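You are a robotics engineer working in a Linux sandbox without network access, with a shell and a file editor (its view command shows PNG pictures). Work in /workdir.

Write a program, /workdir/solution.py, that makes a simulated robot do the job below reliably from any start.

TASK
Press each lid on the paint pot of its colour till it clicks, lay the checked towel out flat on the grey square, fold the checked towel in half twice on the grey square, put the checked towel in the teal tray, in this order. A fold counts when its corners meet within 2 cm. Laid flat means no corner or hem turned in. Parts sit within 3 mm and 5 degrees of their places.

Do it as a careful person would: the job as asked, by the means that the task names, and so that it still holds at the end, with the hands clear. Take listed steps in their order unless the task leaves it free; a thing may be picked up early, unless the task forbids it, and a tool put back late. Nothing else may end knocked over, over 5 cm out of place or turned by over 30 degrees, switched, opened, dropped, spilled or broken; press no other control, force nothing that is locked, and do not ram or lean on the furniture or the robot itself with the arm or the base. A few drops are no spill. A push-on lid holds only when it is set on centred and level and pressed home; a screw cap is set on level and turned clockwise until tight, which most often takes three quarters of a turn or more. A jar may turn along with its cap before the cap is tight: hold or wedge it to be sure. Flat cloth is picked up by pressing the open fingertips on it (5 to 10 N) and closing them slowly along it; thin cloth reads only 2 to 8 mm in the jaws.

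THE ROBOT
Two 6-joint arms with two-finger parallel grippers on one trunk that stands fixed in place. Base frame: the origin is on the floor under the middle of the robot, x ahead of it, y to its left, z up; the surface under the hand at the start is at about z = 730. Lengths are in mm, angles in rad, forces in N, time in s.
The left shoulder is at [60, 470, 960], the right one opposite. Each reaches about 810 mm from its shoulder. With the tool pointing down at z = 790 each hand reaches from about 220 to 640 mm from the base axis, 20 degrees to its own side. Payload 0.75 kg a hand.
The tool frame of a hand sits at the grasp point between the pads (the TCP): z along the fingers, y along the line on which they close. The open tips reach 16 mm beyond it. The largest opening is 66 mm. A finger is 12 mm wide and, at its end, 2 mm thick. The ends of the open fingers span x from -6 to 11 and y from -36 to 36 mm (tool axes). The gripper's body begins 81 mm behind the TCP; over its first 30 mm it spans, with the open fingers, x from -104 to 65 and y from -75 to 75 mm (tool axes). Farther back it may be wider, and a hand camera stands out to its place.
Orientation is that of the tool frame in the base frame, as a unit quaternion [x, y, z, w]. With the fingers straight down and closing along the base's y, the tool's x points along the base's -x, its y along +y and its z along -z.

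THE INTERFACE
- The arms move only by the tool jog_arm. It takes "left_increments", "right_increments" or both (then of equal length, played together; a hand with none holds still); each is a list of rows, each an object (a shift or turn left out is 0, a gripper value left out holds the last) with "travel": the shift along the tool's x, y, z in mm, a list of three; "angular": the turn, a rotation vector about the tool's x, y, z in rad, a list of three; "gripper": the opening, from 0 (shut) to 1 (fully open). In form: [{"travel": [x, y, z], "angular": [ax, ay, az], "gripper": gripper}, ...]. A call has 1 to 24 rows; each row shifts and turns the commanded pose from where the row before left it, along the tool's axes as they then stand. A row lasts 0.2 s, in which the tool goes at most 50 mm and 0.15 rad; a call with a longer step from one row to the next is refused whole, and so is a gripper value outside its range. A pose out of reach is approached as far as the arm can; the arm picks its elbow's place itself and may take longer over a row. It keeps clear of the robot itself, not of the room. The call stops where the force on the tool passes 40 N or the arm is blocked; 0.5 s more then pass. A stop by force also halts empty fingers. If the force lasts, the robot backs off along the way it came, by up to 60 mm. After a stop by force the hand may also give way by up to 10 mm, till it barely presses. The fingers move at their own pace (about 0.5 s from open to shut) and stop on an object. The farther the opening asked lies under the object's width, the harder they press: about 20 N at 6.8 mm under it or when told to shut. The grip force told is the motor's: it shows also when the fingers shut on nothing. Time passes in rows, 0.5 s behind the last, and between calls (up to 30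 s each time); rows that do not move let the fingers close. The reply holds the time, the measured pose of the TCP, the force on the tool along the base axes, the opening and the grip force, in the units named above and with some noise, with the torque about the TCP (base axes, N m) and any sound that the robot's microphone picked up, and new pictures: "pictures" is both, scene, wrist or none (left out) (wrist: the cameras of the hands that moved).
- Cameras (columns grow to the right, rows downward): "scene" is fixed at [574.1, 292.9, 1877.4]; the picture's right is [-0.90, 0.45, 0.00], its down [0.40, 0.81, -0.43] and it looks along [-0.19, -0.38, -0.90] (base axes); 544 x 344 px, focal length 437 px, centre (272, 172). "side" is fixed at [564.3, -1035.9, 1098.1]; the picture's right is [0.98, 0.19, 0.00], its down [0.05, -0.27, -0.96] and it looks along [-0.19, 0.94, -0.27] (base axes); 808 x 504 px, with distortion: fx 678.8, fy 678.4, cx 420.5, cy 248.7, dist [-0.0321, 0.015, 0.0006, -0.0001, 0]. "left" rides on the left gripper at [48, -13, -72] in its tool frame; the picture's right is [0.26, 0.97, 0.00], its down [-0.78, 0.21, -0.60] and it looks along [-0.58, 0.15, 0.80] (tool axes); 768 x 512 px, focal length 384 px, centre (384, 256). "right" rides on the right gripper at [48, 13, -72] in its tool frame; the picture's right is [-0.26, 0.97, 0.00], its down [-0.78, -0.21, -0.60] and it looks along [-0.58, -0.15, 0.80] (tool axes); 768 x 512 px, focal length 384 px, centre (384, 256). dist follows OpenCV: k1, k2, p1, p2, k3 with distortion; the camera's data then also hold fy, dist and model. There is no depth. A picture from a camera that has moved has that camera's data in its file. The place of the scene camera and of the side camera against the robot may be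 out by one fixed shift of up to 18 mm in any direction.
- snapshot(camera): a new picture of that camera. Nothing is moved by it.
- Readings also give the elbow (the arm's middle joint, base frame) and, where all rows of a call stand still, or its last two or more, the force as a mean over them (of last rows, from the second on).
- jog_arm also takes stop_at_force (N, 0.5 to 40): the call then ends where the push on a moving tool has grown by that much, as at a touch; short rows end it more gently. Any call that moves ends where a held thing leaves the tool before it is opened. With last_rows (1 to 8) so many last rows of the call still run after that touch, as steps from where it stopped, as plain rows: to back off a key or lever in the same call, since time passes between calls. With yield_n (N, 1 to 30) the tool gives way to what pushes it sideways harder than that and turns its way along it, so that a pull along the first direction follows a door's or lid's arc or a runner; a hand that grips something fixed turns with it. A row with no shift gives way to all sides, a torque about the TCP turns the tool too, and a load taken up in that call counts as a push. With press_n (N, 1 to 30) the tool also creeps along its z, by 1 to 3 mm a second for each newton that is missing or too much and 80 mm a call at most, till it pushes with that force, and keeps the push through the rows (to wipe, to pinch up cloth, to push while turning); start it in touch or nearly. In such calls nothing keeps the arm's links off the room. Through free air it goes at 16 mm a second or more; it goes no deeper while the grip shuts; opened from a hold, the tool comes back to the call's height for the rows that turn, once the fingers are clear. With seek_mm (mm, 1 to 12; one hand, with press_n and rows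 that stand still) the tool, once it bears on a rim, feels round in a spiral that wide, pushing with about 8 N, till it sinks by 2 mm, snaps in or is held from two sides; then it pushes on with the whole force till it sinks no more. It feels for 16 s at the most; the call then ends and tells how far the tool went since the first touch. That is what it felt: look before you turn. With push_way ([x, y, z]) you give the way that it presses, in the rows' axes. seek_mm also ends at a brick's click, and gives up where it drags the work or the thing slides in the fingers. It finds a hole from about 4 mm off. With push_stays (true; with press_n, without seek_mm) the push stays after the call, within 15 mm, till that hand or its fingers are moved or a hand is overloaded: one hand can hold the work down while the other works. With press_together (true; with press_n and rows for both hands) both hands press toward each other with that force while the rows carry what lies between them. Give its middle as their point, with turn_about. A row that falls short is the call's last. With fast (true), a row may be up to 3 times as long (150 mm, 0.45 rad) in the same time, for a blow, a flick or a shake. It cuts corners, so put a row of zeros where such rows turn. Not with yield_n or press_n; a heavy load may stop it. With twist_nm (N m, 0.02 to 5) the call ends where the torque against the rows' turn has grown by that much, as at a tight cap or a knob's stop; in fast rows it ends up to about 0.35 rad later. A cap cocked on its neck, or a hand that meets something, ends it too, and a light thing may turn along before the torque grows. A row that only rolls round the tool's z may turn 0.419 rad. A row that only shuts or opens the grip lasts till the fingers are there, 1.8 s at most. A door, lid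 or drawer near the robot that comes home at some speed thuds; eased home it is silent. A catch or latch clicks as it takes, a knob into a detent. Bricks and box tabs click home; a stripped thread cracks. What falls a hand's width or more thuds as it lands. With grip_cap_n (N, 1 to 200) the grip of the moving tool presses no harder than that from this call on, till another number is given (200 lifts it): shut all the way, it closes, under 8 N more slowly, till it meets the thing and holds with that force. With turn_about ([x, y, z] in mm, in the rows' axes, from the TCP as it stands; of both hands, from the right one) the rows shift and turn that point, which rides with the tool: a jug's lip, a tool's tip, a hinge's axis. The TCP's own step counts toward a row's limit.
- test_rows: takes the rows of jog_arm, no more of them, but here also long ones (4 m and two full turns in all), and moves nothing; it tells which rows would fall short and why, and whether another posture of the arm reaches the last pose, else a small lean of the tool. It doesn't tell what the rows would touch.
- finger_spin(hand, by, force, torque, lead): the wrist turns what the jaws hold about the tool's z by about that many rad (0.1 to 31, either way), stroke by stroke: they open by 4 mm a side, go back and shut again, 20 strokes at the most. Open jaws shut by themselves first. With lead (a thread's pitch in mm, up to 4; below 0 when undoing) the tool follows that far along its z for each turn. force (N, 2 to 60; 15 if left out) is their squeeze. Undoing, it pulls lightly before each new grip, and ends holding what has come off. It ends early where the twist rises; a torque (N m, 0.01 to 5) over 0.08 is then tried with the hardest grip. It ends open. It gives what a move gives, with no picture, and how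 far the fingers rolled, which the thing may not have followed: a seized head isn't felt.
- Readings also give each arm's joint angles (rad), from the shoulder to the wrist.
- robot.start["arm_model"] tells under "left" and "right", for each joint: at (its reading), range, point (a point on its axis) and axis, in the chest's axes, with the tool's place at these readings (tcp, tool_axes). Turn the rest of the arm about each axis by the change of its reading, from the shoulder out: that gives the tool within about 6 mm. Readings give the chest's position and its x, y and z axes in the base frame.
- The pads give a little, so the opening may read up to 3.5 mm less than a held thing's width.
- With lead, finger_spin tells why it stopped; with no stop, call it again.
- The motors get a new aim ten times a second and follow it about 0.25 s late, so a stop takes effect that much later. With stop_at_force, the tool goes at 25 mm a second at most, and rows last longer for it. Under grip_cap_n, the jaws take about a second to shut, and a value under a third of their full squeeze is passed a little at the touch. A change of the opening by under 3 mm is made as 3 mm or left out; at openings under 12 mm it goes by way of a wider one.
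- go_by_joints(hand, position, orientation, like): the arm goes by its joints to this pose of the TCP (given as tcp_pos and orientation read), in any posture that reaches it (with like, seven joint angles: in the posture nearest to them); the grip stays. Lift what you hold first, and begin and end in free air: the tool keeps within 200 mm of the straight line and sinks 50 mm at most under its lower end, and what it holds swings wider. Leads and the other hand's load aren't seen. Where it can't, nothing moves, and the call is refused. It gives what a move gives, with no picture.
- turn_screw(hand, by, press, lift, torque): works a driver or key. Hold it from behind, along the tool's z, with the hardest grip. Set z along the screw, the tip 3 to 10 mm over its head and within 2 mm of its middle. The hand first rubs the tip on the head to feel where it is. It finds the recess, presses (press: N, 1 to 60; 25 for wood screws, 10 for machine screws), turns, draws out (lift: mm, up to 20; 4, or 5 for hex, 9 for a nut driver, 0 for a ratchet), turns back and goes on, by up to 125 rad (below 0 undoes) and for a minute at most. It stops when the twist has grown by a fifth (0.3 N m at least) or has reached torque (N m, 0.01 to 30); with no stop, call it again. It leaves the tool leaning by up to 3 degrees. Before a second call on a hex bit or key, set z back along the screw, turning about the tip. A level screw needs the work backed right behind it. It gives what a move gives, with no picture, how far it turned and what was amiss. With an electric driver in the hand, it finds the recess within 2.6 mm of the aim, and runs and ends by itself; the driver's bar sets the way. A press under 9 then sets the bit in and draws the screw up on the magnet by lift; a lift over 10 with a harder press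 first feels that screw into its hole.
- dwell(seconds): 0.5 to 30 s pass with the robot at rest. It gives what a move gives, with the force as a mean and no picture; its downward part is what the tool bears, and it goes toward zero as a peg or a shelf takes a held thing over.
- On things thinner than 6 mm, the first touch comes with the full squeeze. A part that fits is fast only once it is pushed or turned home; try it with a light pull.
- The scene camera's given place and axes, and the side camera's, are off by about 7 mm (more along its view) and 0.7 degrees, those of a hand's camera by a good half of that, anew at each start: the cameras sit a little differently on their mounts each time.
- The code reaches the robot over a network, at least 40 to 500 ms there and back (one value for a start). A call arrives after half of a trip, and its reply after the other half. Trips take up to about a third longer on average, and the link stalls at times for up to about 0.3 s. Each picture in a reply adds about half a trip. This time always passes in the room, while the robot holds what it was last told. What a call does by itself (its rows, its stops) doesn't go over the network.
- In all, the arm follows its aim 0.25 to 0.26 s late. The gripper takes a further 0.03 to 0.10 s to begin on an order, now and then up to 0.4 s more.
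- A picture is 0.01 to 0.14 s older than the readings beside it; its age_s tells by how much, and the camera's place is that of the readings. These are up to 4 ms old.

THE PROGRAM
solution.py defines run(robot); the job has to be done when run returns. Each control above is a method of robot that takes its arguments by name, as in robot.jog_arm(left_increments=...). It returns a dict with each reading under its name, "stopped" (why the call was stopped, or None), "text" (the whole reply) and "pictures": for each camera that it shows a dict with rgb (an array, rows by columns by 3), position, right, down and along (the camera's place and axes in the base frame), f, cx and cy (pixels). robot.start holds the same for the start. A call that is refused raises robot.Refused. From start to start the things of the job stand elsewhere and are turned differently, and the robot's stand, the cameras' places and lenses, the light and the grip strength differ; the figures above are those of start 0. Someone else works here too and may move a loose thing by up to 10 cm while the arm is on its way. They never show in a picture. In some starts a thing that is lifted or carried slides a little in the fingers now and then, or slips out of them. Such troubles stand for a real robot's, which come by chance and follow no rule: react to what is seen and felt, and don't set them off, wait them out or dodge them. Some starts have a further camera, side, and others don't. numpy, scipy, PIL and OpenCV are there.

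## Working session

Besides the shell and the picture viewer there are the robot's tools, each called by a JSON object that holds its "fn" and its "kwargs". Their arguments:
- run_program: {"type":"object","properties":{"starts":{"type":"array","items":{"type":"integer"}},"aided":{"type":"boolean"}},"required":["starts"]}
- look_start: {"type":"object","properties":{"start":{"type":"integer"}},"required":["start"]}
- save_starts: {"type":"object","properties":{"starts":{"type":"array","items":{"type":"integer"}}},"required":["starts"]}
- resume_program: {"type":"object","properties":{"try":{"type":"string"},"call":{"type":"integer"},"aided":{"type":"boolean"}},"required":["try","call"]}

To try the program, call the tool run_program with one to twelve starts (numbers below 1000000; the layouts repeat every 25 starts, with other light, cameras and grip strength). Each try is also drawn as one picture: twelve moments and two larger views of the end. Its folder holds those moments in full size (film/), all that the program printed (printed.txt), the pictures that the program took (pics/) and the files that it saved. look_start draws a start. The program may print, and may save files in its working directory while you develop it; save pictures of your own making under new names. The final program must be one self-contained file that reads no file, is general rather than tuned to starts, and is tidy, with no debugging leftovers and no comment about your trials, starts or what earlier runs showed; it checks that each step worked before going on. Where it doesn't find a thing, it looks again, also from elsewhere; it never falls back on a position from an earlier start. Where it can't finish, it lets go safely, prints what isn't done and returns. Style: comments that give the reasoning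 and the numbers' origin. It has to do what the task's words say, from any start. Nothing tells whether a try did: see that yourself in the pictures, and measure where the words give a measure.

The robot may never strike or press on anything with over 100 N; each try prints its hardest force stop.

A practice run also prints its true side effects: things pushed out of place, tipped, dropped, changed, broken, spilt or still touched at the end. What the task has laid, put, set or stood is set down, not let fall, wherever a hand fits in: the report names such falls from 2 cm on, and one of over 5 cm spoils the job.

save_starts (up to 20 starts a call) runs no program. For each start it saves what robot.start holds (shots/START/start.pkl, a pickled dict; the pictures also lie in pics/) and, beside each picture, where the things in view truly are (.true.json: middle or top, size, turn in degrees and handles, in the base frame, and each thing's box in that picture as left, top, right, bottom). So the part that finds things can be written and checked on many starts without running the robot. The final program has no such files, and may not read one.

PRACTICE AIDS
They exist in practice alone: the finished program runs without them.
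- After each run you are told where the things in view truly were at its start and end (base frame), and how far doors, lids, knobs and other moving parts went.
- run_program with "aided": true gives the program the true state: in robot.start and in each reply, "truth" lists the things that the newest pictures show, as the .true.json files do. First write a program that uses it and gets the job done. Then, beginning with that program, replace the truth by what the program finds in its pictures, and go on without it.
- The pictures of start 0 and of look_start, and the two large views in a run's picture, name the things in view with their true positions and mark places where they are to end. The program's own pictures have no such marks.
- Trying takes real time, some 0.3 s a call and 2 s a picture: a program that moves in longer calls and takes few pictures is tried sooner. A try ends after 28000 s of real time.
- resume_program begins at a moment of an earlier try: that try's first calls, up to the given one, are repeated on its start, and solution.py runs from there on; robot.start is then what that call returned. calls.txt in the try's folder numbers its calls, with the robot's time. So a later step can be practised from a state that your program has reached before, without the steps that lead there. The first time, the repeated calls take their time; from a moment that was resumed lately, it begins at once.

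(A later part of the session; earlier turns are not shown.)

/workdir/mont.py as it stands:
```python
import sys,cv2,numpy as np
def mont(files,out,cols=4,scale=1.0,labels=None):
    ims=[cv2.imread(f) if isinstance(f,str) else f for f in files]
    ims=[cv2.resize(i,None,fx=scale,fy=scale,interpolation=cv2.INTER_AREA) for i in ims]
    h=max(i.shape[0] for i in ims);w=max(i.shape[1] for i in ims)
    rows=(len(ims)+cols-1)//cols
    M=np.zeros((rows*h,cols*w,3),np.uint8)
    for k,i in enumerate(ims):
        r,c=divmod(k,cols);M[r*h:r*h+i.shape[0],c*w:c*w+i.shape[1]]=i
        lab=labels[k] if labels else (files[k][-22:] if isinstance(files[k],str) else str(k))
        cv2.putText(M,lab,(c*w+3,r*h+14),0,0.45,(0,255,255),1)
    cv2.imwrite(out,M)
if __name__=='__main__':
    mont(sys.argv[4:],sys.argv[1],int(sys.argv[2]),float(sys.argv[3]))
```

View /workdir/tmp/a.png

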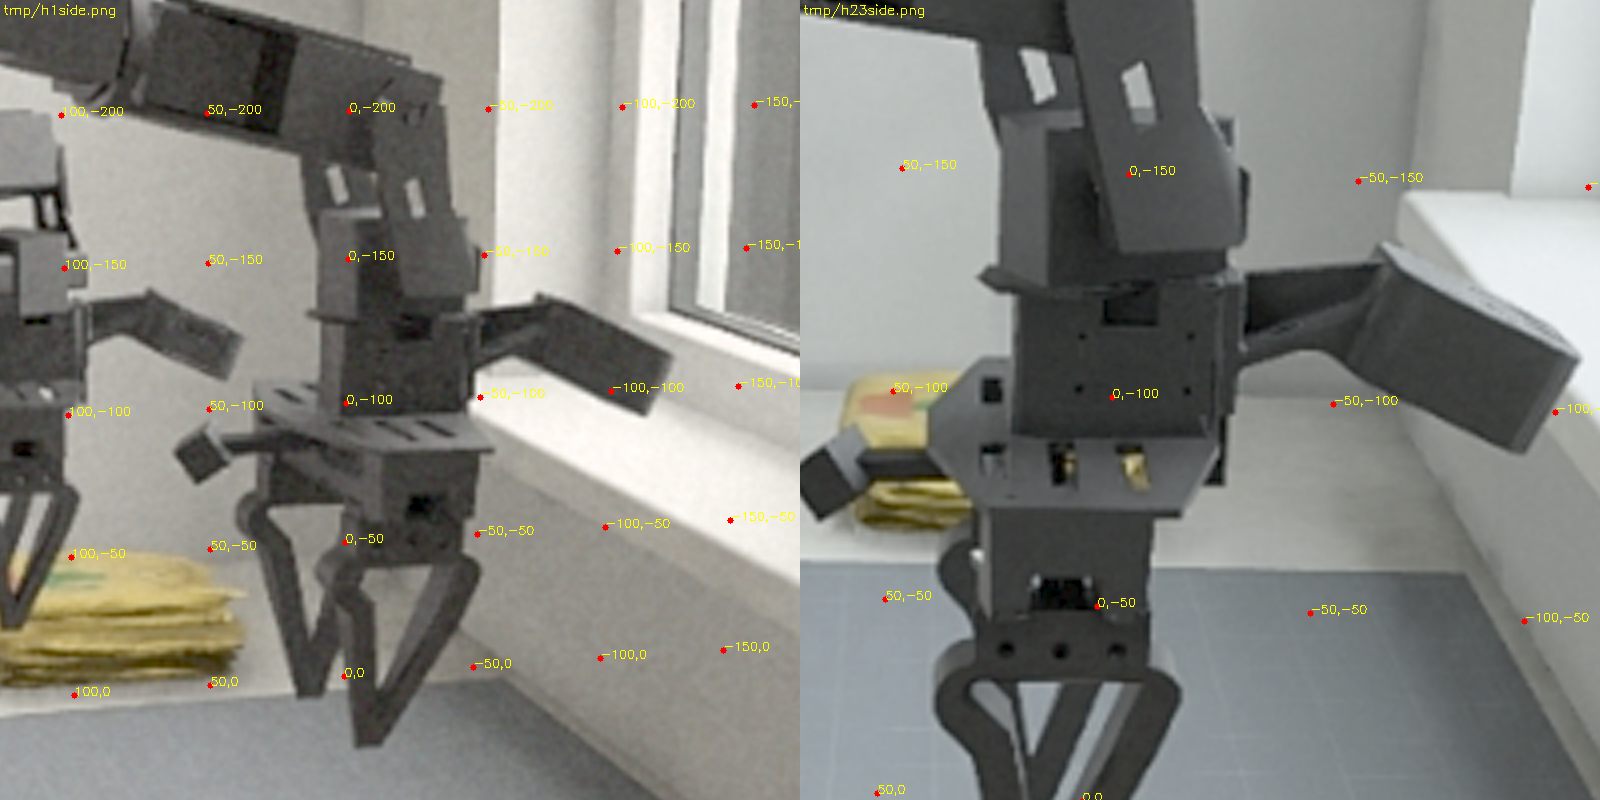

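```bash
cd /workdir; cat > dev/lib1.py <<'E'
import numpy as np, cv2, time, pickle
from scipy.spatial.transform import Rotation as Rot
np.set_printoptions(precision=1,suppress=True,linewidth=200)
DOWN=np.diag([-1.,1,-1]); HANDS=('left','right'); A=np.array
SH={'left':A([60,470,960.]),'right':A([60,-470,960.])}
_f=open('log.txt','w')
def say(*a): print(*a,file=_f,flush=True)
def rv(v): return Rot.from_rotvec(v).as_matrix()
def lg(R): return Rot.from_matrix(R).as_rotvec()
def unit(v): v=A(v,float); return v/np.linalg.norm(v)
def ori(yaw=0,tilt=0,toward=None):
    y,t,a=np.radians([yaw,tilt,yaw if toward is None else toward])
    return rv(A([np.sin(a),-np.cos(a),0])*t)@rv([0,0,y])@DOWN
def azim(v): return np.degrees(np.arctan2(v[1],v[0]))
def reach_ori(h,p,yaw=None,lim=580,tmin=0):
    d=A(p,float)-SH[h]; az=azim(d)
    for t in range(tmin,91,1):
        R=ori(az if yaw is None else yaw,t,az)
        if np.linalg.norm(d-200*R[:,2])<lim: break
    return R
LOG=[]
TIP=A([0,0,16.])
class Bot:
    """positions are fingertip positions"""
    def __init__(s,robot):
        s.r=robot; s.last=dict(robot.start); s.R={h:s.pose(h)[1] for h in HANDS}; s.g={h:None for h in HANDS}
    def pose(s,h):
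        R=Rot.from_quat(s.last[h+'_orientation']).as_matrix()
        return A(s.last[h+'_tcp_pos'],float),R
    def tip(s,h): p,R=s.pose(h); return p+R@TIP
    def jog(s,note='',**k):
        t=time.time()
        r=s.r.jog_arm(**k); s.last.update(r); s.keep(note,r)
        for h in HANDS:
            if h+'_increments' in k:
                p,R=s.pose(h)
                say(s.n,note,h,'t=%.1f real=%.1f'%(r['time_s'],time.time()-t),'tip',s.tip(h),'rot',np.degrees(lg(R@s.R[h].T)),'F',r[h+'_ft_force'],'w',r[h+'_gripper_width'],r[h+'_grip_force'],(r['stopped'] or '')[:70],[l for l in r['text'].split('\n') if 'sound' in l or 'short' in l])
        return r
    n=0
    def keep(s,note,r):
        s.n+=1
        LOG.append((note,{k:(v if k!='pictures' else {c:{a:b for a,b in p.items() if a!='rgb'} for c,p in v.items()}) for k,v in r.items()}))
    def snap(s,c):
        r=s.r.snapshot(camera=c); s.keep('snap',r); return r
    def move(s,note='',step=30,hold=0,grip=None,**k):
        """left=[(tip,R),...], right=[...]"""
        W={h:k.pop(h) for h in HANDS if h in k}
        W={h:(w if isinstance(w,list) else [w]) for h,w in W.items()}
        cur={h:(s.pose(h)[0],s.R[h]) for h in W}; rows={h:[] for h in W}
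        for i in range(max(len(w) for w in W.values())):
            seg={}
            for h,w in W.items():
                t,R=w[min(i,len(w)-1)]; R=cur[h][1] if R is None else R
                seg[h]=(A(t,float)-R@TIP-cur[h][0],lg(cur[h][1].T@R))
            n=int(max(1,*[np.ceil(max(np.linalg.norm(d)/step,np.linalg.norm(w)/0.14)) for d,w in seg.values()]))
            for h,(d,w) in seg.items():
                p0,R0=cur[h]
                for j in range(n):
                    rows[h].append({'travel':((R0@rv(w*j/n)).T@d/n).tolist(),'angular':(w/n).tolist()})
                cur[h]=(p0+d,R0@rv(w))
        for h in W:
            rows[h]+=[{} for _ in range(hold)]
            if grip is not None: rows[h][0]['gripper']=grip
            s.R[h]=cur[h][1]
        n=len(rows[h])
        for i in range(0,n,24):
            r=s.jog(note,**{h+'_increments':rows[h][i:i+24] for h in W},**(k if i+24>=n else {}))
        return r
def dump(name='log.pkl'):
    pickle.dump(LOG,open(name,'wb'))
def thing(r,n):
    for t in r['truth']:
        if t['name']==n: return t
def towel(b,note=''):
    r=b.snap('scene'); t=thing(r,'checked towel')
    C=A(t['own_corners']); say(b.n,'TOWEL',note,C.astype(int).tolist(),t['lies_open'],t['top_z'],'edges',np.linalg.norm(C-np.roll(C,-1,0),axis=1))
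    return C
def P3(xy,z): return A([xy[0],xy[1],z],float)
def pinch(b,h,xy,R,g=0.55,press=6,z=730):
    b.move('over',step=45,grip=g,**{h:(P3(xy,z+60),R)})
    b.move('near',**{h:(P3(xy,z+25),R)},pictures='wrist')
    b.move('down',step=5,stop_at_force=6,**{h:(P3(xy,z-25),R)})
    rows=[{},{}]+[{'gripper':float(x)} for x in np.linspace(g,0,5)[1:]]+[{},{}]
    b.jog('pinch',**{h+'_increments':rows},press_n=press,push_way=(R.T@[0,0,-1]).tolist())
    b.move('raise',grip=0,hold=1,**{h:(b.tip(h)+[0,0,35],R)},pictures='wrist')
def release(b,hands,g=0.5,up=70):
    b.jog('open',**{h+'_increments':[{'gripper':g*.3},{'gripper':g*.6},{'gripper':g},{}] for h in hands})
    b.move('up',**{h:(b.tip(h)+[0,0,up],None) for h in hands})
def W(h,p,yaw=None): return (A(p,float),reach_ori(h,A(p,float)+[0,0,12],yaw))
E
cat > dev/e3.py <<'E'
def run(robot):
    b=Bot(robot)
    t=thing(robot.start,'checked towel'); cx,cy,_=thing(robot.start,'grey square')['top']
    C=A(t['own_corners']); ia=np.argmax(C[:,1]); c=C[ia]; d=A(t['centre'])-c; d[2]=0
    q=c+unit(d)*20
    pinch(b,'left',q,W('left',P3(q,730))[1])
    b.move('lift',left=[W('left',P3(q,850)),W('left',[cx-150,cy-200,1200])],step=40,hold=2); towel(b)
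    b.move('lay',left=[W('left',[cx-150,cy-250,1160]),W('left',[cx-150,cy+200,760])],step=30,hold=1); C=towel(b,'cone')
    ic=(ia+2)%4; q=C[ic]+unit(C[ia]-C[ic])*20
    pinch(b,'right',q,W('right',P3(q,730))[1])
    D=400
    def both(x,z,y0,D,yl=-45): return W('left',[x,y0+D,z],yl),W('right',[x,y0,z])
    y0=cy-280
    L,R=zip(both(cx-100,900,y0,D-30,-70),both(cx-10,1000,y0,D,-70))
    b.move('lift2',left=list(L),right=list(R),hold=2); towel(b,'diag')
    b.snap('side')
    L,R=zip(both(cx,950,y0,D+10,-70),both(cx-235,745,y0,D+10,-70))
    b.move('lay2',left=list(L),right=list(R),step=25); towel(b,'ears')
    release(b,['left'])
    b.move('look',left=([cx-200,cy-50,1080],ori(0)),grip=1,step=45,pictures='wrist'); C=towel(b,'ears')
    ib={0:3,3:0,1:2,2:1}[ic]
    inward=unit(unit(C[ia]-C[ib])+unit(C[ic]-C[ib])); q=C[ib]+inward*22
    yaw=azim(inward); yaw=(yaw+30+90)%180-90-30
    pinch(b,'left',q,W('left',P3(q,730),yaw)[1])
    D=320; y0=cy-250
    L,R=zip(both(cx-100,900,y0,D-30),both(cx,1030,y0,D))
    b.move('lift3',left=list(L),right=list(R),hold=2); towel(b,'hem'); b.snap('side')
    L,R=zip(both(cx+40,985,y0,D+10),both(cx-200,750,y0,D+10),both(cx-220,738,y0,D+10))
    b.move('lay3',left=list(L),right=list(R),step=25); towel(b,'flat')
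    release(b,HANDS)
    b.move('look',left=([cx-200,cy-50,1080],ori(0)),right=([330,-300,950],ori(20)),grip=1,step=45,pictures='wrist'); C=towel(b,'flat')
    dump()
E
cat dev/lib1.py dev/e3.py > solution.py
```

```text
(no output)
```

{"fn": "run_program", "kwargs": {"starts": [1,3,8,23,7,0], "aided": true}}

```text
start 1: the program ran to its end; ended at 69 s after 37 calls; force stops 0; side effects: none; picture: runs/005_start1/film.png
truly, at the start (base frame, mm): four-pot paint set middle [391.0, -479.0, 750.0], turned -90.0 degrees; blue paint lid middle [469.0, -233.0, 735.0], turned 13.0 degrees; yellow paint lid middle [595.0, -445.0, 735.0], turned 146.0 degrees; purple paint lid middle [307.0, -344.0, 735.0], turned -155.0 degrees; orange paint lid middle [468.0, -413.0, 735.0], turned -115.0 degrees; checked towel middle [331.0, -221.0, 753.0], its own corners [[260.0, -90.0, 731.0], [276.0, -141.0, 735.0], [401.0, -334.0, 735.0], [346.0, -191.0, 767.0]], 23% lying open; grey square top [480.0, 195.0, 730.0], turned -90.0 degrees; towel tray top [622.0, -260.0, 734.0], turned -90.0 degrees; teal tray middle [622.0, -260.0, 742.0], turned -90.0 degrees
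truly, at the end (base frame, mm): four-pot paint set middle [391.0, -479.0, 750.0], turned -90.0 degrees; blue paint lid middle [469.0, -233.0, 735.0], turned 13.0 degrees; yellow paint lid middle [595.0, -445.0, 735.0], turned 146.0 degrees; purple paint lid middle [307.0, -344.0, 735.0], turned -155.0 degrees; orange paint lid middle [468.0, -413.0, 735.0], turned -115.0 degrees; checked towel middle [362.0, 271.0, 749.0], its own corners [[383.0, 348.0, 749.0], [257.0, 261.0, 772.0], [416.0, 216.0, 732.0], [372.0, 219.0, 732.0]], 19% lying open; grey square top [480.0, 195.0, 730.0], turned -90.0 degrees; towel tray top [622.0, -260.0, 734.0], turned -90.0 degrees; teal tray middle [622.0, -260.0, 742.0], turned -90.0 degrees
truly, parts that move: second window handle turns from 0 (shut) to 90 (open) degrees: 0 at the start, 0 to 0 on the way, 0 at the end

start 3: the program ran to its end; ended at 77 s after 37 calls; force stops 0; side effects: none; picture: runs/005_start3/film.png
truly, at the start (base frame, mm): four-pot paint set middle [448.0, -371.0, 750.0], turned -88.0 degrees; blue paint lid middle [410.0, -449.0, 735.0], turned -44.0 degrees; yellow paint lid middle [282.0, -402.0, 735.0], turned 35.0 degrees; purple paint lid middle [263.0, -271.0, 735.0], turned -177.0 degrees; orange paint lid middle [469.0, -273.0, 735.0], turned -80.0 degrees; checked towel middle [346.0, -118.0, 747.0], its own corners [[270.0, 24.0, 749.0], [266.0, -66.0, 731.0], [480.0, -183.0, 731.0], [465.0, -134.0, 733.0]], 24% lying open; grey square top [480.0, 295.0, 730.0], turned -90.0 degrees; towel tray top [622.0, -160.0, 734.0], turned -90.0 degrees; teal tray middle [622.0, -160.0, 742.0], turned -90.0 degrees
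truly, at the end (base frame, mm): four-pot paint set middle [448.0, -371.0, 750.0], turned -88.0 degrees; blue paint lid middle [410.0, -449.0, 735.0], turned -44.0 degrees; yellow paint lid middle [282.0, -402.0, 735.0], turned 35.0 degrees; purple paint lid middle [263.0, -271.0, 735.0], turned -177.0 degrees; orange paint lid middle [469.0, -273.0, 735.0], turned -80.0 degrees; checked towel middle [403.0, 92.0, 742.0], its own corners [[311.0, 183.0, 734.0], [573.0, 178.0, 745.0], [275.0, 34.0, 778.0], [449.0, 124.0, 734.0]], 32% lying open; grey square top [480.0, 295.0, 730.0], turned -90.0 degrees; towel tray top [622.0, -160.0, 734.0], turned -90.0 degrees; teal tray middle [622.0, -160.0, 742.0], turned -90.0 degrees

start 8: the program ran to its end; ended at 71 s after 37 calls; force stops 0; side effects: none; picture: runs/005_start8/film.png
truly, at the start (base frame, mm): four-pot paint set middle [544.0, -447.0, 750.0], turned -88.0 degrees; blue paint lid middle [339.0, -495.0, 735.0], turned 86.0 degrees; yellow paint lid middle [502.0, -310.0, 735.0], turned 79.0 degrees; purple paint lid middle [357.0, -427.0, 735.0], turned -39.0 degrees; orange paint lid middle [508.0, -376.0, 735.0], turned 50.0 degrees; checked towel middle [386.0, -189.0, 748.0], its own corners [[302.0, -46.0, 733.0], [334.0, -117.0, 731.0], [462.0, -287.0, 731.0], [511.0, -155.0, 735.0]], 31% lying open; grey square top [530.0, 245.0, 730.0], turned -90.0 degrees; towel tray top [669.0, -220.0, 734.0], turned -91.0 degrees
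truly, at the end (base frame, mm): four-pot paint set middle [544.0, -447.0, 750.0], turned -88.0 degrees; blue paint lid middle [339.0, -495.0, 735.0], turned 86.0 degrees; yellow paint lid middle [502.0, -310.0, 735.0], turned 79.0 degrees; purple paint lid middle [357.0, -427.0, 735.0], turned -39.0 degrees; orange paint lid middle [508.0, -376.0, 735.0], turned 50.0 degrees; checked towel middle [464.0, 33.0, 741.0], its own corners [[361.0, 158.0, 731.0], [605.0, 60.0, 744.0], [308.0, 2.0, 752.0], [572.0, 51.0, 768.0]], 36% lying open; grey square top [530.0, 245.0, 730.0], turned -90.0 degrees; towel tray top [669.0, -220.0, 734.0], turned -91.0 degrees; teal tray middle [669.0, -220.0, 742.0], turned -91.0 degrees
truly, parts that move: second window handle turns from 0 (shut) to 90 (open) degrees: 0 at the start, 0 to 0 on the way, 0 at the end

start 23: the program ran to its end; ended at 86 s after 37 calls; force stops 0; side effects: none; picture: runs/005_start23/film.png
truly, at the start (base frame, mm): four-pot paint set middle [387.0, -367.0, 750.0], turned -105.0 degrees; blue paint lid middle [331.0, -265.0, 735.0], turned -172.0 degrees; yellow paint lid middle [540.0, -304.0, 735.0], turned 102.0 degrees; purple paint lid middle [342.0, -174.0, 735.0], turned 37.0 degrees; orange paint lid middle [596.0, -364.0, 735.0], turned 131.0 degrees; checked towel middle [367.0, -84.0, 749.0], its own corners [[272.0, 28.0, 731.0], [284.0, -21.0, 731.0], [474.0, -173.0, 731.0], [376.0, -51.0, 770.0]], 24% lying open; grey square top [530.0, 345.0, 730.0], turned -90.0 degrees; towel tray top [624.0, -70.0, 734.0], turned -79.0 degrees; teal tray middle [624.0, -70.0, 742.0], turned -79.0 degrees
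truly, at the end (base frame, mm): four-pot paint set middle [387.0, -367.0, 750.0], turned -105.0 degrees; blue paint lid middle [331.0, -265.0, 735.0], turned -172.0 degrees; yellow paint lid middle [540.0, -304.0, 735.0], turned 102.0 degrees; purple paint lid middle [342.0, -174.0, 735.0], turned 37.0 degrees; orange paint lid middle [596.0, -364.0, 735.0], turned 131.0 degrees; checked towel middle [457.0, 138.0, 740.0], its own corners [[381.0, 287.0, 749.0], [523.0, 145.0, 731.0], [305.0, 79.0, 731.0], [526.0, 87.0, 764.0]], 34% lying open; grey square top [530.0, 345.0, 730.0], turned -90.0 degrees; towel tray top [624.0, -70.0, 734.0], turned -79.0 degrees; teal tray middle [624.0, -70.0, 742.0], turned -79.0 degrees
truly, parts that move: second window handle turns from 0 (shut) to 90 (open) degrees: 0 at the start, 0 to 0 on the way, 0 at the end

start 7: the program ran to its end; ended at 71 s after 37 calls; force stops 0; side effects: none; picture: runs/005_start7/film.png
truly, at the start (base frame, mm): four-pot paint set middle [353.0, -509.0, 750.0], turned 84.0 degrees; blue paint lid middle [451.0, -340.0, 735.0], turned -171.0 degrees; yellow paint lid middle [591.0, -421.0, 735.0], turned -179.0 degrees; purple paint lid middle [278.0, -368.0, 735.0], turned -104.0 degrees; orange paint lid middle [537.0, -446.0, 735.0], turned -166.0 degrees; checked towel middle [414.0, -204.0, 753.0], its own corners [[381.0, -91.0, 735.0], [340.0, -146.0, 731.0], [488.0, -338.0, 746.0], [411.0, -164.0, 755.0]], 21% lying open; grey square top [480.0, 195.0, 730.0], turned -90.0 degrees; towel tray top [604.0, -170.0, 734.0], turned -86.0 degrees; teal tray middle [604.0, -170.0, 742.0], turned -86.0 degrees
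truly, at the end (base frame, mm): four-pot paint set middle [353.0, -509.0, 750.0], turned 84.0 degrees; blue paint lid middle [451.0, -340.0, 735.0], turned -171.0 degrees; yellow paint lid middle [591.0, -421.0, 735.0], turned -179.0 degrees; purple paint lid middle [278.0, -368.0, 735.0], turned -104.0 degrees; orange paint lid middle [537.0, -446.0, 735.0], turned -166.0 degrees; checked towel middle [400.0, 0.0, 739.0], its own corners [[294.0, 113.0, 732.0], [510.0, 43.0, 731.0], [251.0, -70.0, 731.0], [487.0, -11.0, 768.0]], 35% lying open; grey square top [480.0, 195.0, 730.0], turned -90.0 degrees; towel tray top [604.0, -170.0, 734.0], turned -86.0 degrees; teal tray middle [604.0, -170.0, 742.0], turned -86.0 degrees
truly, parts that move: second window handle turns from 0 (shut) to 90 (open) degrees: 0 at the start, 0 to 0 on the way, 0 at the end

start 0: the program ran to its end; ended at 86 s after 37 calls; force stops 0; side effects: none; picture: runs/005_start0/film.png
truly, at the start (base frame, mm): four-pot paint set middle [411.0, -517.0, 750.0], turned -90.0 degrees; blue paint lid middle [272.0, -402.0, 735.0], turned -98.0 degrees; yellow paint lid middle [425.0, -298.0, 735.0], turned 15.0 degrees; purple paint lid middle [397.0, -446.0, 735.0], turned -85.0 degrees; orange paint lid middle [451.0, -447.0, 735.0], turned 83.0 degrees; checked towel middle [320.0, -221.0, 747.0], its own corners [[232.0, -80.0, 749.0], [248.0, -161.0, 731.0], [428.0, -328.0, 731.0], [377.0, -182.0, 746.0]], 28% lying open; grey square top [430.0, 195.0, 730.0], turned -90.0 degrees; towel tray top [572.0, -260.0, 734.0], turned -90.0 degrees; teal tray middle [572.0, -260.0, 742.0], turned -90.0 degrees
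truly, at the end (base frame, mm): four-pot paint set middle [411.0, -517.0, 750.0], turned -90.0 degrees; blue paint lid middle [272.0, -402.0, 735.0], turned -98.0 degrees; yellow paint lid middle [425.0, -298.0, 735.0], turned 15.0 degrees; purple paint lid middle [397.0, -446.0, 735.0], turned -85.0 degrees; orange paint lid middle [451.0, -447.0, 735.0], turned 83.0 degrees; checked towel middle [367.0, -34.0, 740.0], its own corners [[252.0, 113.0, 731.0], [509.0, 31.0, 744.0], [240.0, -70.0, 733.0], [462.0, -111.0, 734.0]], 38% lying open; grey square top [430.0, 195.0, 730.0], turned -90.0 degrees; towel tray top [572.0, -260.0, 734.0], turned -90.0 degrees; teal tray middle [572.0, -260.0, 742.0], turned -90.0 degrees
truly, parts that move: second window handle turns from 0 (shut) to 90 (open) degrees: 0 at the start, 0 to 0 on the way, 0 at the end
```

```bash
cd /workdir; for d in runs/005*; do echo $d; grep TOWEL $d/log.txt; done; cut -c1-200 runs/005_start1/log.txt | grep -v TOWEL
```

```text
runs/005_start0
7 TOWEL  [[270, 4, 1200], [307, -10, 978], [323, -47, 767], [219, -60, 881]] 0.13 1225.0 edges [225.5 214.8 154.9 329.3]
9 TOWEL cone [[263, 398, 784], [302, 199, 734], [421, 11, 731], [224, 102, 731]] 0.45 795.0 edges [208.9 222.5 217.  303.2]
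16 TOWEL diag [[412, 336, 1010], [443, 187, 791], [434, -75, 1018], [448, 36, 794]] 0.23 1029.0 edges [266.7 346.8 250.4 371.4]
19 TOWEL ears [[211, 332, 768], [428, 186, 740], [228, -87, 754], [434, 42, 740]] 0.58 783.0 edges [263.  338.7 243.5 366.9]
23 TOWEL ears [[210, 345, 731], [428, 184, 736], [226, -88, 751], [432, 41, 740]] 0.6 765.0 edges [271.1 339.1 243.3 376.5]
30 TOWEL hem [[253, 112, 731], [512, 38, 742], [441, -60, 1024], [463, -103, 788]] 0.29 1037.0 edges [269.6 306.9 240.9 305.9]
33 TOWEL flat [[252, 113, 731], [509, 31, 744], [245, -48, 742], [460, -109, 734]] 0.38 782.0 edges [270.1 275.6 223.6 304.2]
37 TOWEL flat [[252, 113, 731], [509, 31, 744], [240, -70, 733], [462, -111, 734]] 0.38 778.0 edges [270.1 287.5 225.8 307.1]
runs/005_start1
7 TOWEL  [[320, 15, 1206], [396, 23, 994], [327, -44, 790], [322, -75, 889]] 0.1 1223.0 edges [225.4 225.5 103.9 329.5]
9 TOWEL cone [[319, 398, 791], [356, 276, 731], [225, -7, 733], [416, 67, 731]] 0.49 791.0 edges [140.9 311.9 204.8 350.1]
16 TOWEL diag [[457, 339, 1019], [541, 337, 783], [252, 182, 734], [520, 144, 733]] 0.35 1019.0 edges [250.5 331.6 270.7 351.8]
19 TOWEL ears [[252, 333, 762], [479, 257, 780], [248, 172, 734], [522, 154, 737]] 0.4 780.0 edges [240.1 250.4 274.6 324.9]
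23 TOWEL ears [[239, 329, 747], [480, 258, 780], [248, 172, 734], [522, 154, 736]] 0.41 780.0 edges [253.4 251.7 274.6 332.9]
30 TOWEL hem [[429, 318, 837], [486, 263, 1076], [389, 239, 812], [477, 213, 953]] 0.13 1076.0 edges [251.8 282.3 168.2 163.7]
33 TOWEL flat [[379, 347, 754], [289, 248, 772], [414, 216, 731], [368, 218, 734]] 0.18 785.0 edges [135.  135.4  46.1 131. ]
37 TOWEL flat [[383, 348, 749], [257, 261, 772], [416, 216, 732], [372, 219, 732]] 0.19 781.0 edges [154.8 170.   44.1 130.6]
runs/005_start23
7 TOWEL  [[368, 151, 1197], [344, 127, 988], [310, 167, 792], [430, 75, 895]] 0.1 1234.0 edges [211.7 202.9 183.  317.5]
9 TOWEL cone [[382, 520, 742], [363, 310, 738], [315, 130, 731], [424, 301, 731]] 0.38 762.0 edges [210.9 186.4 202.8 223.3]
16 TOWEL diag [[512, 468, 989], [529, 241, 952], [502, 63, 981], [538, 197, 814]] 0.25 1019.0 edges [230.6 182.4 217.1 323.6]
19 TOWEL ears [[317, 481, 742], [447, 329, 731], [290, 45, 784], [449, 184, 731]] 0.48 796.0 edges [200.3 328.8 217.7 325.2]
23 TOWEL ears [[307, 478, 731], [447, 329, 731], [290, 45, 784], [449, 184, 731]] 0.49 796.0 edges [204.5 328.8 217.7 326.5]
30 TOWEL hem [[343, 301, 731], [509, 193, 731], [510, 91, 990], [557, 83, 811]] 0.27 1026.0 edges [198.  278.4 185.2 315.8]
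33 TOWEL flat [[381, 287, 749], [523, 145, 731], [304, 77, 773], [526, 86, 763]] 0.33 788.0 edges [201.6 233.1 222.4 248.2]
37 TOWEL flat [[381, 287, 749], [523, 145, 731], [305, 79, 731], [526, 87, 764]] 0.34 770.0 edges [201.6 227.8 223.6 247.5]
runs/005_start3
7 TOWEL  [[323, 119, 1211], [381, 123, 995], [295, 114, 781], [396, 83, 882]] 0.1 1220.0 edges [223.7 230.8 146.2 338.9]
9 TOWEL cone [[322, 478, 772], [374, 323, 731], [295, 52, 731], [398, 180, 731]] 0.39 773.0 edges [168.6 282.3 164.3 310.3]
16 TOWEL diag [[461, 439, 1017], [490, 307, 795], [455, 4, 987], [486, 112, 887]] 0.28 1017.0 edges [259.9 360.4 150.4 352.8]
19 TOWEL ears [[253, 429, 761], [467, 302, 740], [247, 3, 772], [375, 111, 731]] 0.51 781.0 edges [249.7 372.6 172.4 341.9]
23 TOWEL ears [[250, 431, 756], [468, 301, 740], [246, 2, 770], [375, 111, 731]] 0.51 779.0 edges [254.3 373.6 173.3 344.5]
30 TOWEL hem [[304, 196, 734], [570, 190, 738], [465, 29, 998], [539, 71, 878]] 0.32 1029.0 edges [266.1 323.3 147.1 302.6]
33 TOWEL flat [[311, 183, 734], [573, 178, 745], [263, 35, 761], [449, 124, 734]] 0.32 779.0 edges [262.3 341.8 208.  150.1]
37 TOWEL flat [[311, 183, 734], [573, 178, 745], [275, 34, 778], [449, 124, 734]] 0.32 781.0 edges [262.3 332.6 200.8 150.1]
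runs/005_start7
7 TOWEL  [[299, 34, 1199], [341, -7, 944], [267, -57, 783], [351, 41, 892]] 0.11 1215.0 edges [261.7 184.1 168.9 311.5]
9 TOWEL cone [[293, 385, 796], [310, 137, 742], [295, -35, 734], [355, 175, 731]] 0.42 796.0 edges [254.4 172.8 218.4 228.4]
16 TOWEL diag [[428, 339, 1023], [435, 198, 790], [457, -94, 1013], [480, 61, 804]] 0.16 1028.0 edges [272.4 368.1 261.2 357.7]
19 TOWEL ears [[254, 342, 746], [426, 192, 731], [246, -100, 748], [471, 56, 736]] 0.58 760.0 edges [228.7 343.4 274.1 359.1]
23 TOWEL ears [[261, 350, 732], [426, 192, 731], [245, -102, 747], [470, 55, 736]] 0.59 759.0 edges [228.5 345.6 274.6 361.6]
30 TOWEL hem [[287, 129, 736], [502, 62, 731], [466, -68, 1005], [534, -64, 777]] 0.3 1022.0 edges [225.3 305.4 238.  316.1]
33 TOWEL flat [[294, 113, 732], [510, 43, 731], [257, -71, 762], [486, -11, 768]] 0.35 774.0 edges [227.1 279.2 236.8 231.4]
37 TOWEL flat [[294, 113, 732], [510, 43, 731], [251, -70, 731], [487, -11, 768]] 0.35 768.0 edges [227.1 282.6 246.1 232.2]
runs/005_start8
7 TOWEL  [[369, 68, 1195], [395, 80, 999], [346, 19, 789], [332, 44, 875]] 0.09 1228.0 edges [198.1 224.1  90.6 323. ]
9 TOWEL cone [[355, 440, 781], [360, 283, 731], [350, 10, 736], [336, 92, 731]] 0.35 794.0 edges [164.8 273.2  83.3 352.1]
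16 TOWEL diag [[509, 394, 1013], [529, 269, 809], [515, -47, 993], [506, 25, 985]] 0.25 1028.0 edges [240.1 365.9  73.  370.1]
19 TOWEL ears [[300, 389, 755], [511, 243, 745], [297, -55, 770], [306, 20, 743]] 0.49 784.0 edges [256.8 367.7  80.2 369.2]
23 TOWEL ears [[294, 383, 731], [514, 239, 744], [296, -56, 768], [305, 20, 742]] 0.51 783.0 edges [263.3 367.6  80.8 363.3]
30 TOWEL hem [[345, 157, 731], [603, 101, 743], [526, -24, 1003], [518, 60, 802]] 0.25 1025.0 edges [264.3 298.6 218.  210.7]
33 TOWEL flat [[361, 158, 731], [604, 60, 744], [312, -20, 757], [571, 55, 768]] 0.34 780.0 edges [262.3 303.  269.9 236.8]
37 TOWEL flat [[361, 158, 731], [605, 60, 744], [308, 2, 752], [572, 51, 768]] 0.36 779.0 edges [263.3 302.7 269.  239.5]
1 over left t=2.4 real=2.7 tip [ 271.1 -106.7  796.5] rot [ 0.1 -0.4  0.5] F [-2.4, 4.9, 0.7] w 36.0 0.0  []
2 near left t=3.5 real=2.2 tip [ 272.  -108.   754.3] rot [ 0.1 -0.4  0.4] F [-1.1, 6.4, 0.9] w 36.0 0.1  []
3 down left t=5.8 real=7.0 tip [ 271.3 -110.1  727.8] rot [-0.3 -0.7  0.2] F [-0.6, 2.0, 2.5] w 36.0 0.0 stopped in row 8 (left hand): the force on the tool changed by as much []
4 pinch left t=13.2 real=23.1 tip [ 273.8 -116.2  728. ] rot [-1.7 -1.2  0.1] F [-2.2, 5.4, 6.4] w 2.5 10.0  []
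5 raise left t=14.4 real=6.3 tip [ 269.6 -105.8  729.8] rot [ 0.8 -0.3  0.1] F [3.3, -9.2, -2.8] w 2.5 9.5  []
6 lift left t=18.3 real=15.3 tip [ 327.6  -11.5 1201.7] rot [0.6 0.2 0.1] F [-0.8, 0.2, -4.0] w 2.3 9.0  []
8 lay left t=23.9 real=20.4 tip [336.  390.6 775.4] rot [-1.9 -1.2  0.2] F [-0.1, -0.4, 1.2] w 2.3 9.4  []
10 over right t=26.9 real=12.4 tip [233.7   3.7 789.2] rot [-0.6 -0.4 -0.6] F [-2.1, -5.4, 1.0] w 36.0 0.1  []
11 near right t=27.9 real=6.1 tip [230.6  12.6 755.9] rot [-1.  -0.3 -0. ] F [-1.1, -5.6, 1.2] w 36.0 0.0  []
12 down right t=29.4 real=6.1 tip [229.7  15.2 744.8] rot [-0.7 -0.4 -0. ] F [-2.2, -4.9, 3.9] w 36.0 0.1  ["right hand out of reach, approached as far as the arm can: row 4 (row 4: the arm would meet
13 pinch right t=30.3 real=4.2 tip [229.7  15.4 744.8] rot [-0.7 -0.4 -0. ] F [-1.0, -4.6, 2.9] w 36.0 0.0  ["right hand out of reach, approached as far as the arm can: row 1 (row 1: the arm would mee
14 raise right t=31.5 real=6.1 tip [226.6   7.8 753.5] rot [-3.1  0.4 -0. ] F [0.2, -0.4, -2.5] w 0.0 18.9  []
15 lift2 left t=35.2 real=13.3 tip [ 460.9  321.4 1002.6] rot [-1.8 -0.3  0.5] F [-5.6, 1.2, -2.2] w 2.3 9.3  []
15 lift2 right t=35.2 real=13.3 tip [ 467.2  -74.7 1025. ] rot [-0.5 -0.2 -0.1] F [-7.3, -6.0, -3.0] w 0.0 19.0  []
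18 lay2 left t=39.6 real=14.6 tip [256.5 317.1 746. ] rot [-1.9 -1.2  0.4] F [1.7, -0.4, 1.7] w 2.3 9.1  []
18 lay2 right t=39.6 real=14.6 tip [253.  -84.8 751.8] rot [-0.1 -0.7 -0.5] F [1.0, 1.4, 2.0] w 0.0 19.5  []
20 open left t=41.2 real=4.1 tip [255.7 317.4 744.8] rot [-1.9 -1.1  0.4] F [2.2, -0.5, 0.7] w 33.1 0.0  []
21 up left t=42.4 real=1.5 tip [247.7 322.5 803.1] rot [-0.8  0.5  0.2] F [-0.2, 0.5, -3.0] w 33.1 0.0  []
22 look left t=44.9 real=3.5 tip [ 278.4  155.1 1088.9] rot [-1.4 -0.7  0.1] F [-2.4, 3.1, -3.7] w 66.0 0.0  []
24 over left t=47.5 real=2.4 tip [457.2 245.1 796.6] rot [-1.3 -0.1  0.1] F [-3.6, 1.6, 0.6] w 36.0 0.0  []
25 near left t=48.6 real=2.2 tip [466.8 254.2 757.7] rot [-1.8 -0.8  0.1] F [1.4, -1.1, 1.3] w 36.0 0.0  []
26 down left t=50.8 real=5.9 tip [466.9 254.8 732.8] rot [-1.9 -1.3  0.1] F [-0.9, -0.4, 4.4] w 35.9 0.1 stopped in row 8 (left hand): the force on the tool changed by as much []
27 pinch left t=53.6 real=12.3 tip [470.3 252.6 732.4] rot [-2.5 -2.2 -0. ] F [-2.2, 0.6, 7.9] w 3.1 18.0  []
28 raise left t=54.8 real=5.7 tip [463.4 256.3 745.5] rot [-1.6 -0.5 -0. ] F [3.8, -2.1, -2.5] w 2.3 16.4  []
29 lift3 left t=58.5 real=10.8 tip [ 473.9  272.3 1042.6] rot [-2.  -1.5  0.1] F [-7.1, 2.7, -2.3] w 2.3 15.6  []
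29 lift3 right t=58.5 real=10.8 tip [ 476.4  -53.6 1009.1] rot [-1.9  1.5 -0.1] F [-0.7, -1.2, -2.2] w 0.0 18.9  []
32 lay3 left t=63.1 real=14.8 tip [278.3 260.9 738.2] rot [-2.5 -2.4 -0.1] F [0.6, -1.2, 3.5] w 2.3 16.4  []
32 lay3 right t=63.1 real=14.8 tip [268.3 -54.3 766.7] rot [ 0.4 -1.1 -0.4] F [0.7, 1.0, 0.7] w 0.0 19.1  []
34 open left t=65.3 real=7.4 tip [276.1 260.9 736.9] rot [-2.3 -2.4 -0.1] F [0.8, -0.9, 2.3] w 32.6 0.0  []
34 open right t=65.3 real=7.4 tip [267.3 -55.2 765.6] rot [ 0.3 -1.1 -0.3] F [0.5, 0.3, 0.6] w 33.1 0.0  []
35 up left t=66.5 real=3.5 tip [266.1 268.7 796.3] rot [-1.2 -0.9 -0.1] F [0.3, -0.9, -3.8] w 32.6 0.1  []
35 up right t=66.5 real=3.5 tip [262.7 -65.2 814. ] rot [-2.1  0.1 -0.4] F [0.1, -0.8, -3.4] w 33.1 0.1  []
36 look left t=68.6 real=3.8 tip [ 273.4  156.5 1090.1] rot [-2.1 -2.1  0.2] F [-2.4, 3.4, -2.9] w 65.7 0.1  []
36 look right t=68.6 real=3.8 tip [ 328.2 -289.9  958. ] rot [-0.4  0.1  0.1] F [6.0, 2.7, -0.5] w 66.0 0.0  []
```

```bash
cd /workdir; F=""; for s in 0 7 8 3; do F="$F $(ls runs/005_start$s/pics/*_left.png | sed -n '4,6p' | tr '\n' ' ')"; done; python3 mont.py tmp/a.png 3 0.7 $F; sed -n '/^24 /,/^29 /p' runs/005_start0/log.txt | cut -c1-330;  sed -n '/^24 /,/^29 /p' runs/005_start7/log.txt | cut -c1-330; grep "^12" runs/005_start1/log.txt
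```

```text
24 over left t=55.4 real=6.4 tip [404.5 174.3 793.8] rot [-0.9 -0.1 -0.1] F [-3.4, 2.4, -0.2] w 36.0 0.0  []
25 near left t=56.6 real=3.6 tip [413.  174.5 758.5] rot [-1.4 -0.7 -0.1] F [0.1, -0.8, 2.0] w 36.0 0.0  []
26 down left t=59.1 real=6.3 tip [412.1 175.2 732.9] rot [-1.9 -0.9 -0.2] F [-0.3, -0.4, 4.9] w 35.7 0.0 stopped in row 8 (left hand): the force on the tool changed by as much []
27 pinch left t=66.6 real=23.5 tip [415.2 172.3 732.7] rot [-2.4 -1.7 -0.2] F [-3.4, 3.1, 8.0] w 0.0 2.8  []
28 raise left t=68.1 real=5.0 tip [408.1 178.4 745.7] rot [-0.7  0.3 -0.1] F [1.0, -0.9, -3.1] w 0.0 3.3  []
29 lift3 left t=72.0 real=9.5 tip [ 425.2  271.3 1042.3] rot [-1.8 -1.5 -0.1] F [-5.9, 1.1, -2.1] w 0.0 2.9  []
24 over left t=50.2 real=5.5 tip [409.6 175.5 795.4] rot [-1.4 -1.1  0.1] F [-2.5, 3.6, 1.2] w 36.0 0.1  []
25 near left t=51.2 real=3.5 tip [410.7 183.7 757.9] rot [-2.1 -1.9  0.1] F [1.0, -1.3, 1.4] w 36.0 0.1  []
26 down left t=53.5 real=6.4 tip [411.2 183.9 732.8] rot [-2.3 -2.2 -0. ] F [-0.1, 0.4, 4.5] w 35.9 0.1 stopped in row 8 (left hand): the force on the tool changed by as much []
27 pinch left t=55.9 real=10.1 tip [414.8 181.5 731.8] rot [-2.9 -3.1 -0. ] F [-3.6, 3.2, 8.0] w 0.0 24.6  []
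28 raise left t=57.1 real=5.0 tip [407.3 187.3 744.3] rot [-1.3 -1.  -0. ] F [1.3, -0.9, -3.1] w 0.0 24.5  []
29 lift3 left t=60.8 real=11.7 tip [ 470.7  273.  1045.3] rot [-2.6 -2.4  0.2] F [-5.4, 2.2, -2.9] w 0.0 24.6  []
12 down right t=29.4 real=6.1 tip [229.7  15.2 744.8] rot [-0.7 -0.4 -0. ] F [-2.2, -4.9, 3.9] w 36.0 0.1  ["right hand out of reach, approached as far as the arm can: row 4 (row 4: the arm would meet the robot's body; short by 5.0 mm and 0.0 rad)"]
```

View /workdir/tmp/a.png

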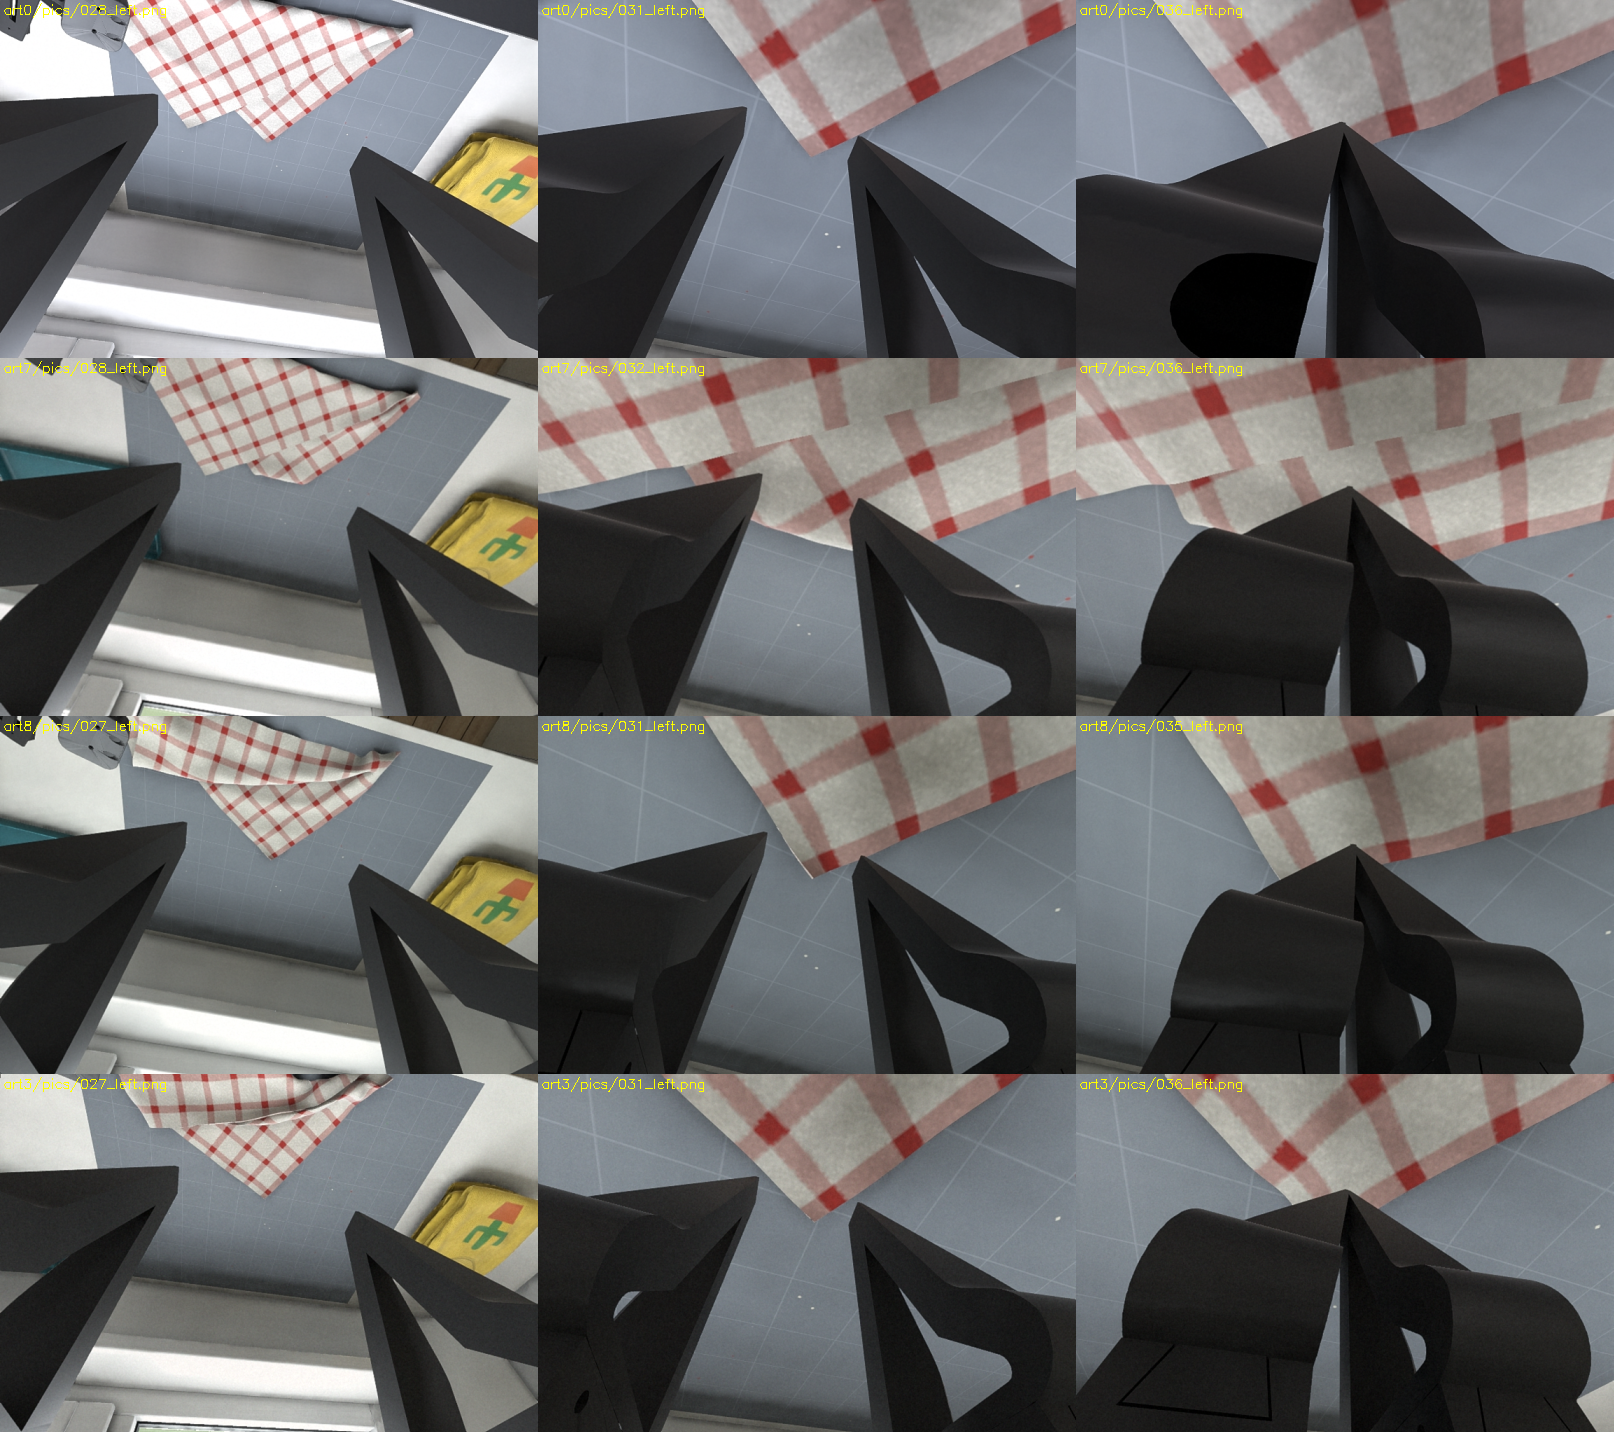

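```bash
cd /workdir; cat > dev/e4.py <<'E'
def try_pinch(b,h,xy,R,g,press,n,note,mid=False,**k):
    z=730
    b.move('over',step=45,grip=g,**{h:(P3(xy,z+40),R)})
    b.move('near',**{h:(P3(xy,z+20),R)})
    b.move('down',step=5,stop_at_force=6,**{h:(P3(xy,z-25),R)})
    way=(R.T@[0,0,-1]).tolist()
    b.jog('press',**{h+'_increments':[{}]*5},press_n=press,push_way=way,pictures='wrist')
    rows=[{'gripper':float(x)} for x in np.linspace(g,0,n+1)[1:]]+[{},{}]
    b.jog('PINCH '+note,**{h+'_increments':rows},press_n=press,push_way=way,pictures='wrist',**k)
    b.move('raise',grip=0,hold=1,**{h:(b.tip(h)+[0,0,45],R)},pictures='wrist')
    b.move('lower',hold=1,**{h:(P3(xy,738),R)})
    release(b,[h],0.7,50)
def run(robot):
    b=Bot(robot)
    for g,press,n,dep,dy in ((0.55,8,18,30,0),(1,8,18,50,0),(0.55,10,1,30,0),(0.55,8,18,30,90),(0.55,3,18,30,0),(0.3,8,10,25,0)):
        C=towel(b); ia,ib,ic=0,1,2
        inward=unit(unit(C[ia]-C[ib])+unit(C[ic]-C[ib])); q=C[ib]+inward*dep
        yaw=azim(inward)+dy; yaw=(yaw+30+90)%180-90-30
        try_pinch(b,'left',q,W('left',P3(q,730),yaw)[1],g,press,n,str((g,press,n,dep,dy)))
    dump()
E
cat dev/lib1.py dev/e4.py > solution.py
```

```text
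(no output)
```

{"fn": "resume_program", "kwargs": {"try": "005_start3", "call": 22, "aided": true}}

```text
start 3: the program ran to its end; ended at 182 s after 60 calls; force stops 0; side effects: brush towel is still touched; picture: runs/006_start3/film.png
truly, at the start (base frame, mm): four-pot paint set middle [448.0, -371.0, 750.0], turned -88.0 degrees; blue paint lid middle [410.0, -449.0, 735.0], turned -44.0 degrees; yellow paint lid middle [282.0, -402.0, 735.0], turned 35.0 degrees; purple paint lid middle [263.0, -271.0, 735.0], turned -177.0 degrees; orange paint lid middle [469.0, -273.0, 735.0], turned -80.0 degrees; checked towel middle [346.0, -118.0, 747.0], its own corners [[270.0, 24.0, 749.0], [266.0, -66.0, 731.0], [480.0, -183.0, 731.0], [465.0, -134.0, 733.0]], 24% lying open; grey square top [480.0, 295.0, 730.0], turned -90.0 degrees; towel tray top [622.0, -160.0, 734.0], turned -90.0 degrees; teal tray middle [622.0, -160.0, 742.0], turned -90.0 degrees
truly, at the end (base frame, mm): four-pot paint set middle [448.0, -371.0, 750.0], turned -88.0 degrees; blue paint lid middle [410.0, -449.0, 735.0], turned -44.0 degrees; yellow paint lid middle [282.0, -402.0, 735.0], turned 35.0 degrees; purple paint lid middle [263.0, -271.0, 735.0], turned -177.0 degrees; orange paint lid middle [469.0, -273.0, 735.0], turned -80.0 degrees; checked towel middle [315.0, 224.0, 736.0], its own corners [[308.0, 468.0, 734.0], [502.0, 281.0, 738.0], [245.0, 1.0, 769.0], [376.0, 108.0, 731.0]], 64% lying open; grey square top [480.0, 295.0, 730.0], turned -90.0 degrees; towel tray top [622.0, -160.0, 734.0], turned -90.0 degrees; folded yellow t-shirt middle [465.0, 693.0, 760.0], turned -89.0 degrees; yellow t-shirt middle [447.0, 699.0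, 782.0], its own corners (two of the hem, then the upper outer ends) [[544.0, 730.0, 779.0], [541.0, 666.0, 785.0], [475.0, 644.0, 780.0], [468.0, 755.0, 780.0]], the middle of its top edge [546.0, 700.0, 777.0], 27% lying open; folded yellow t-shirt middle [460.0, 697.0, 740.0], turned -91.0 degrees; teal tray middle [622.0, -160.0, 742.0], turned -90.0 degrees
```

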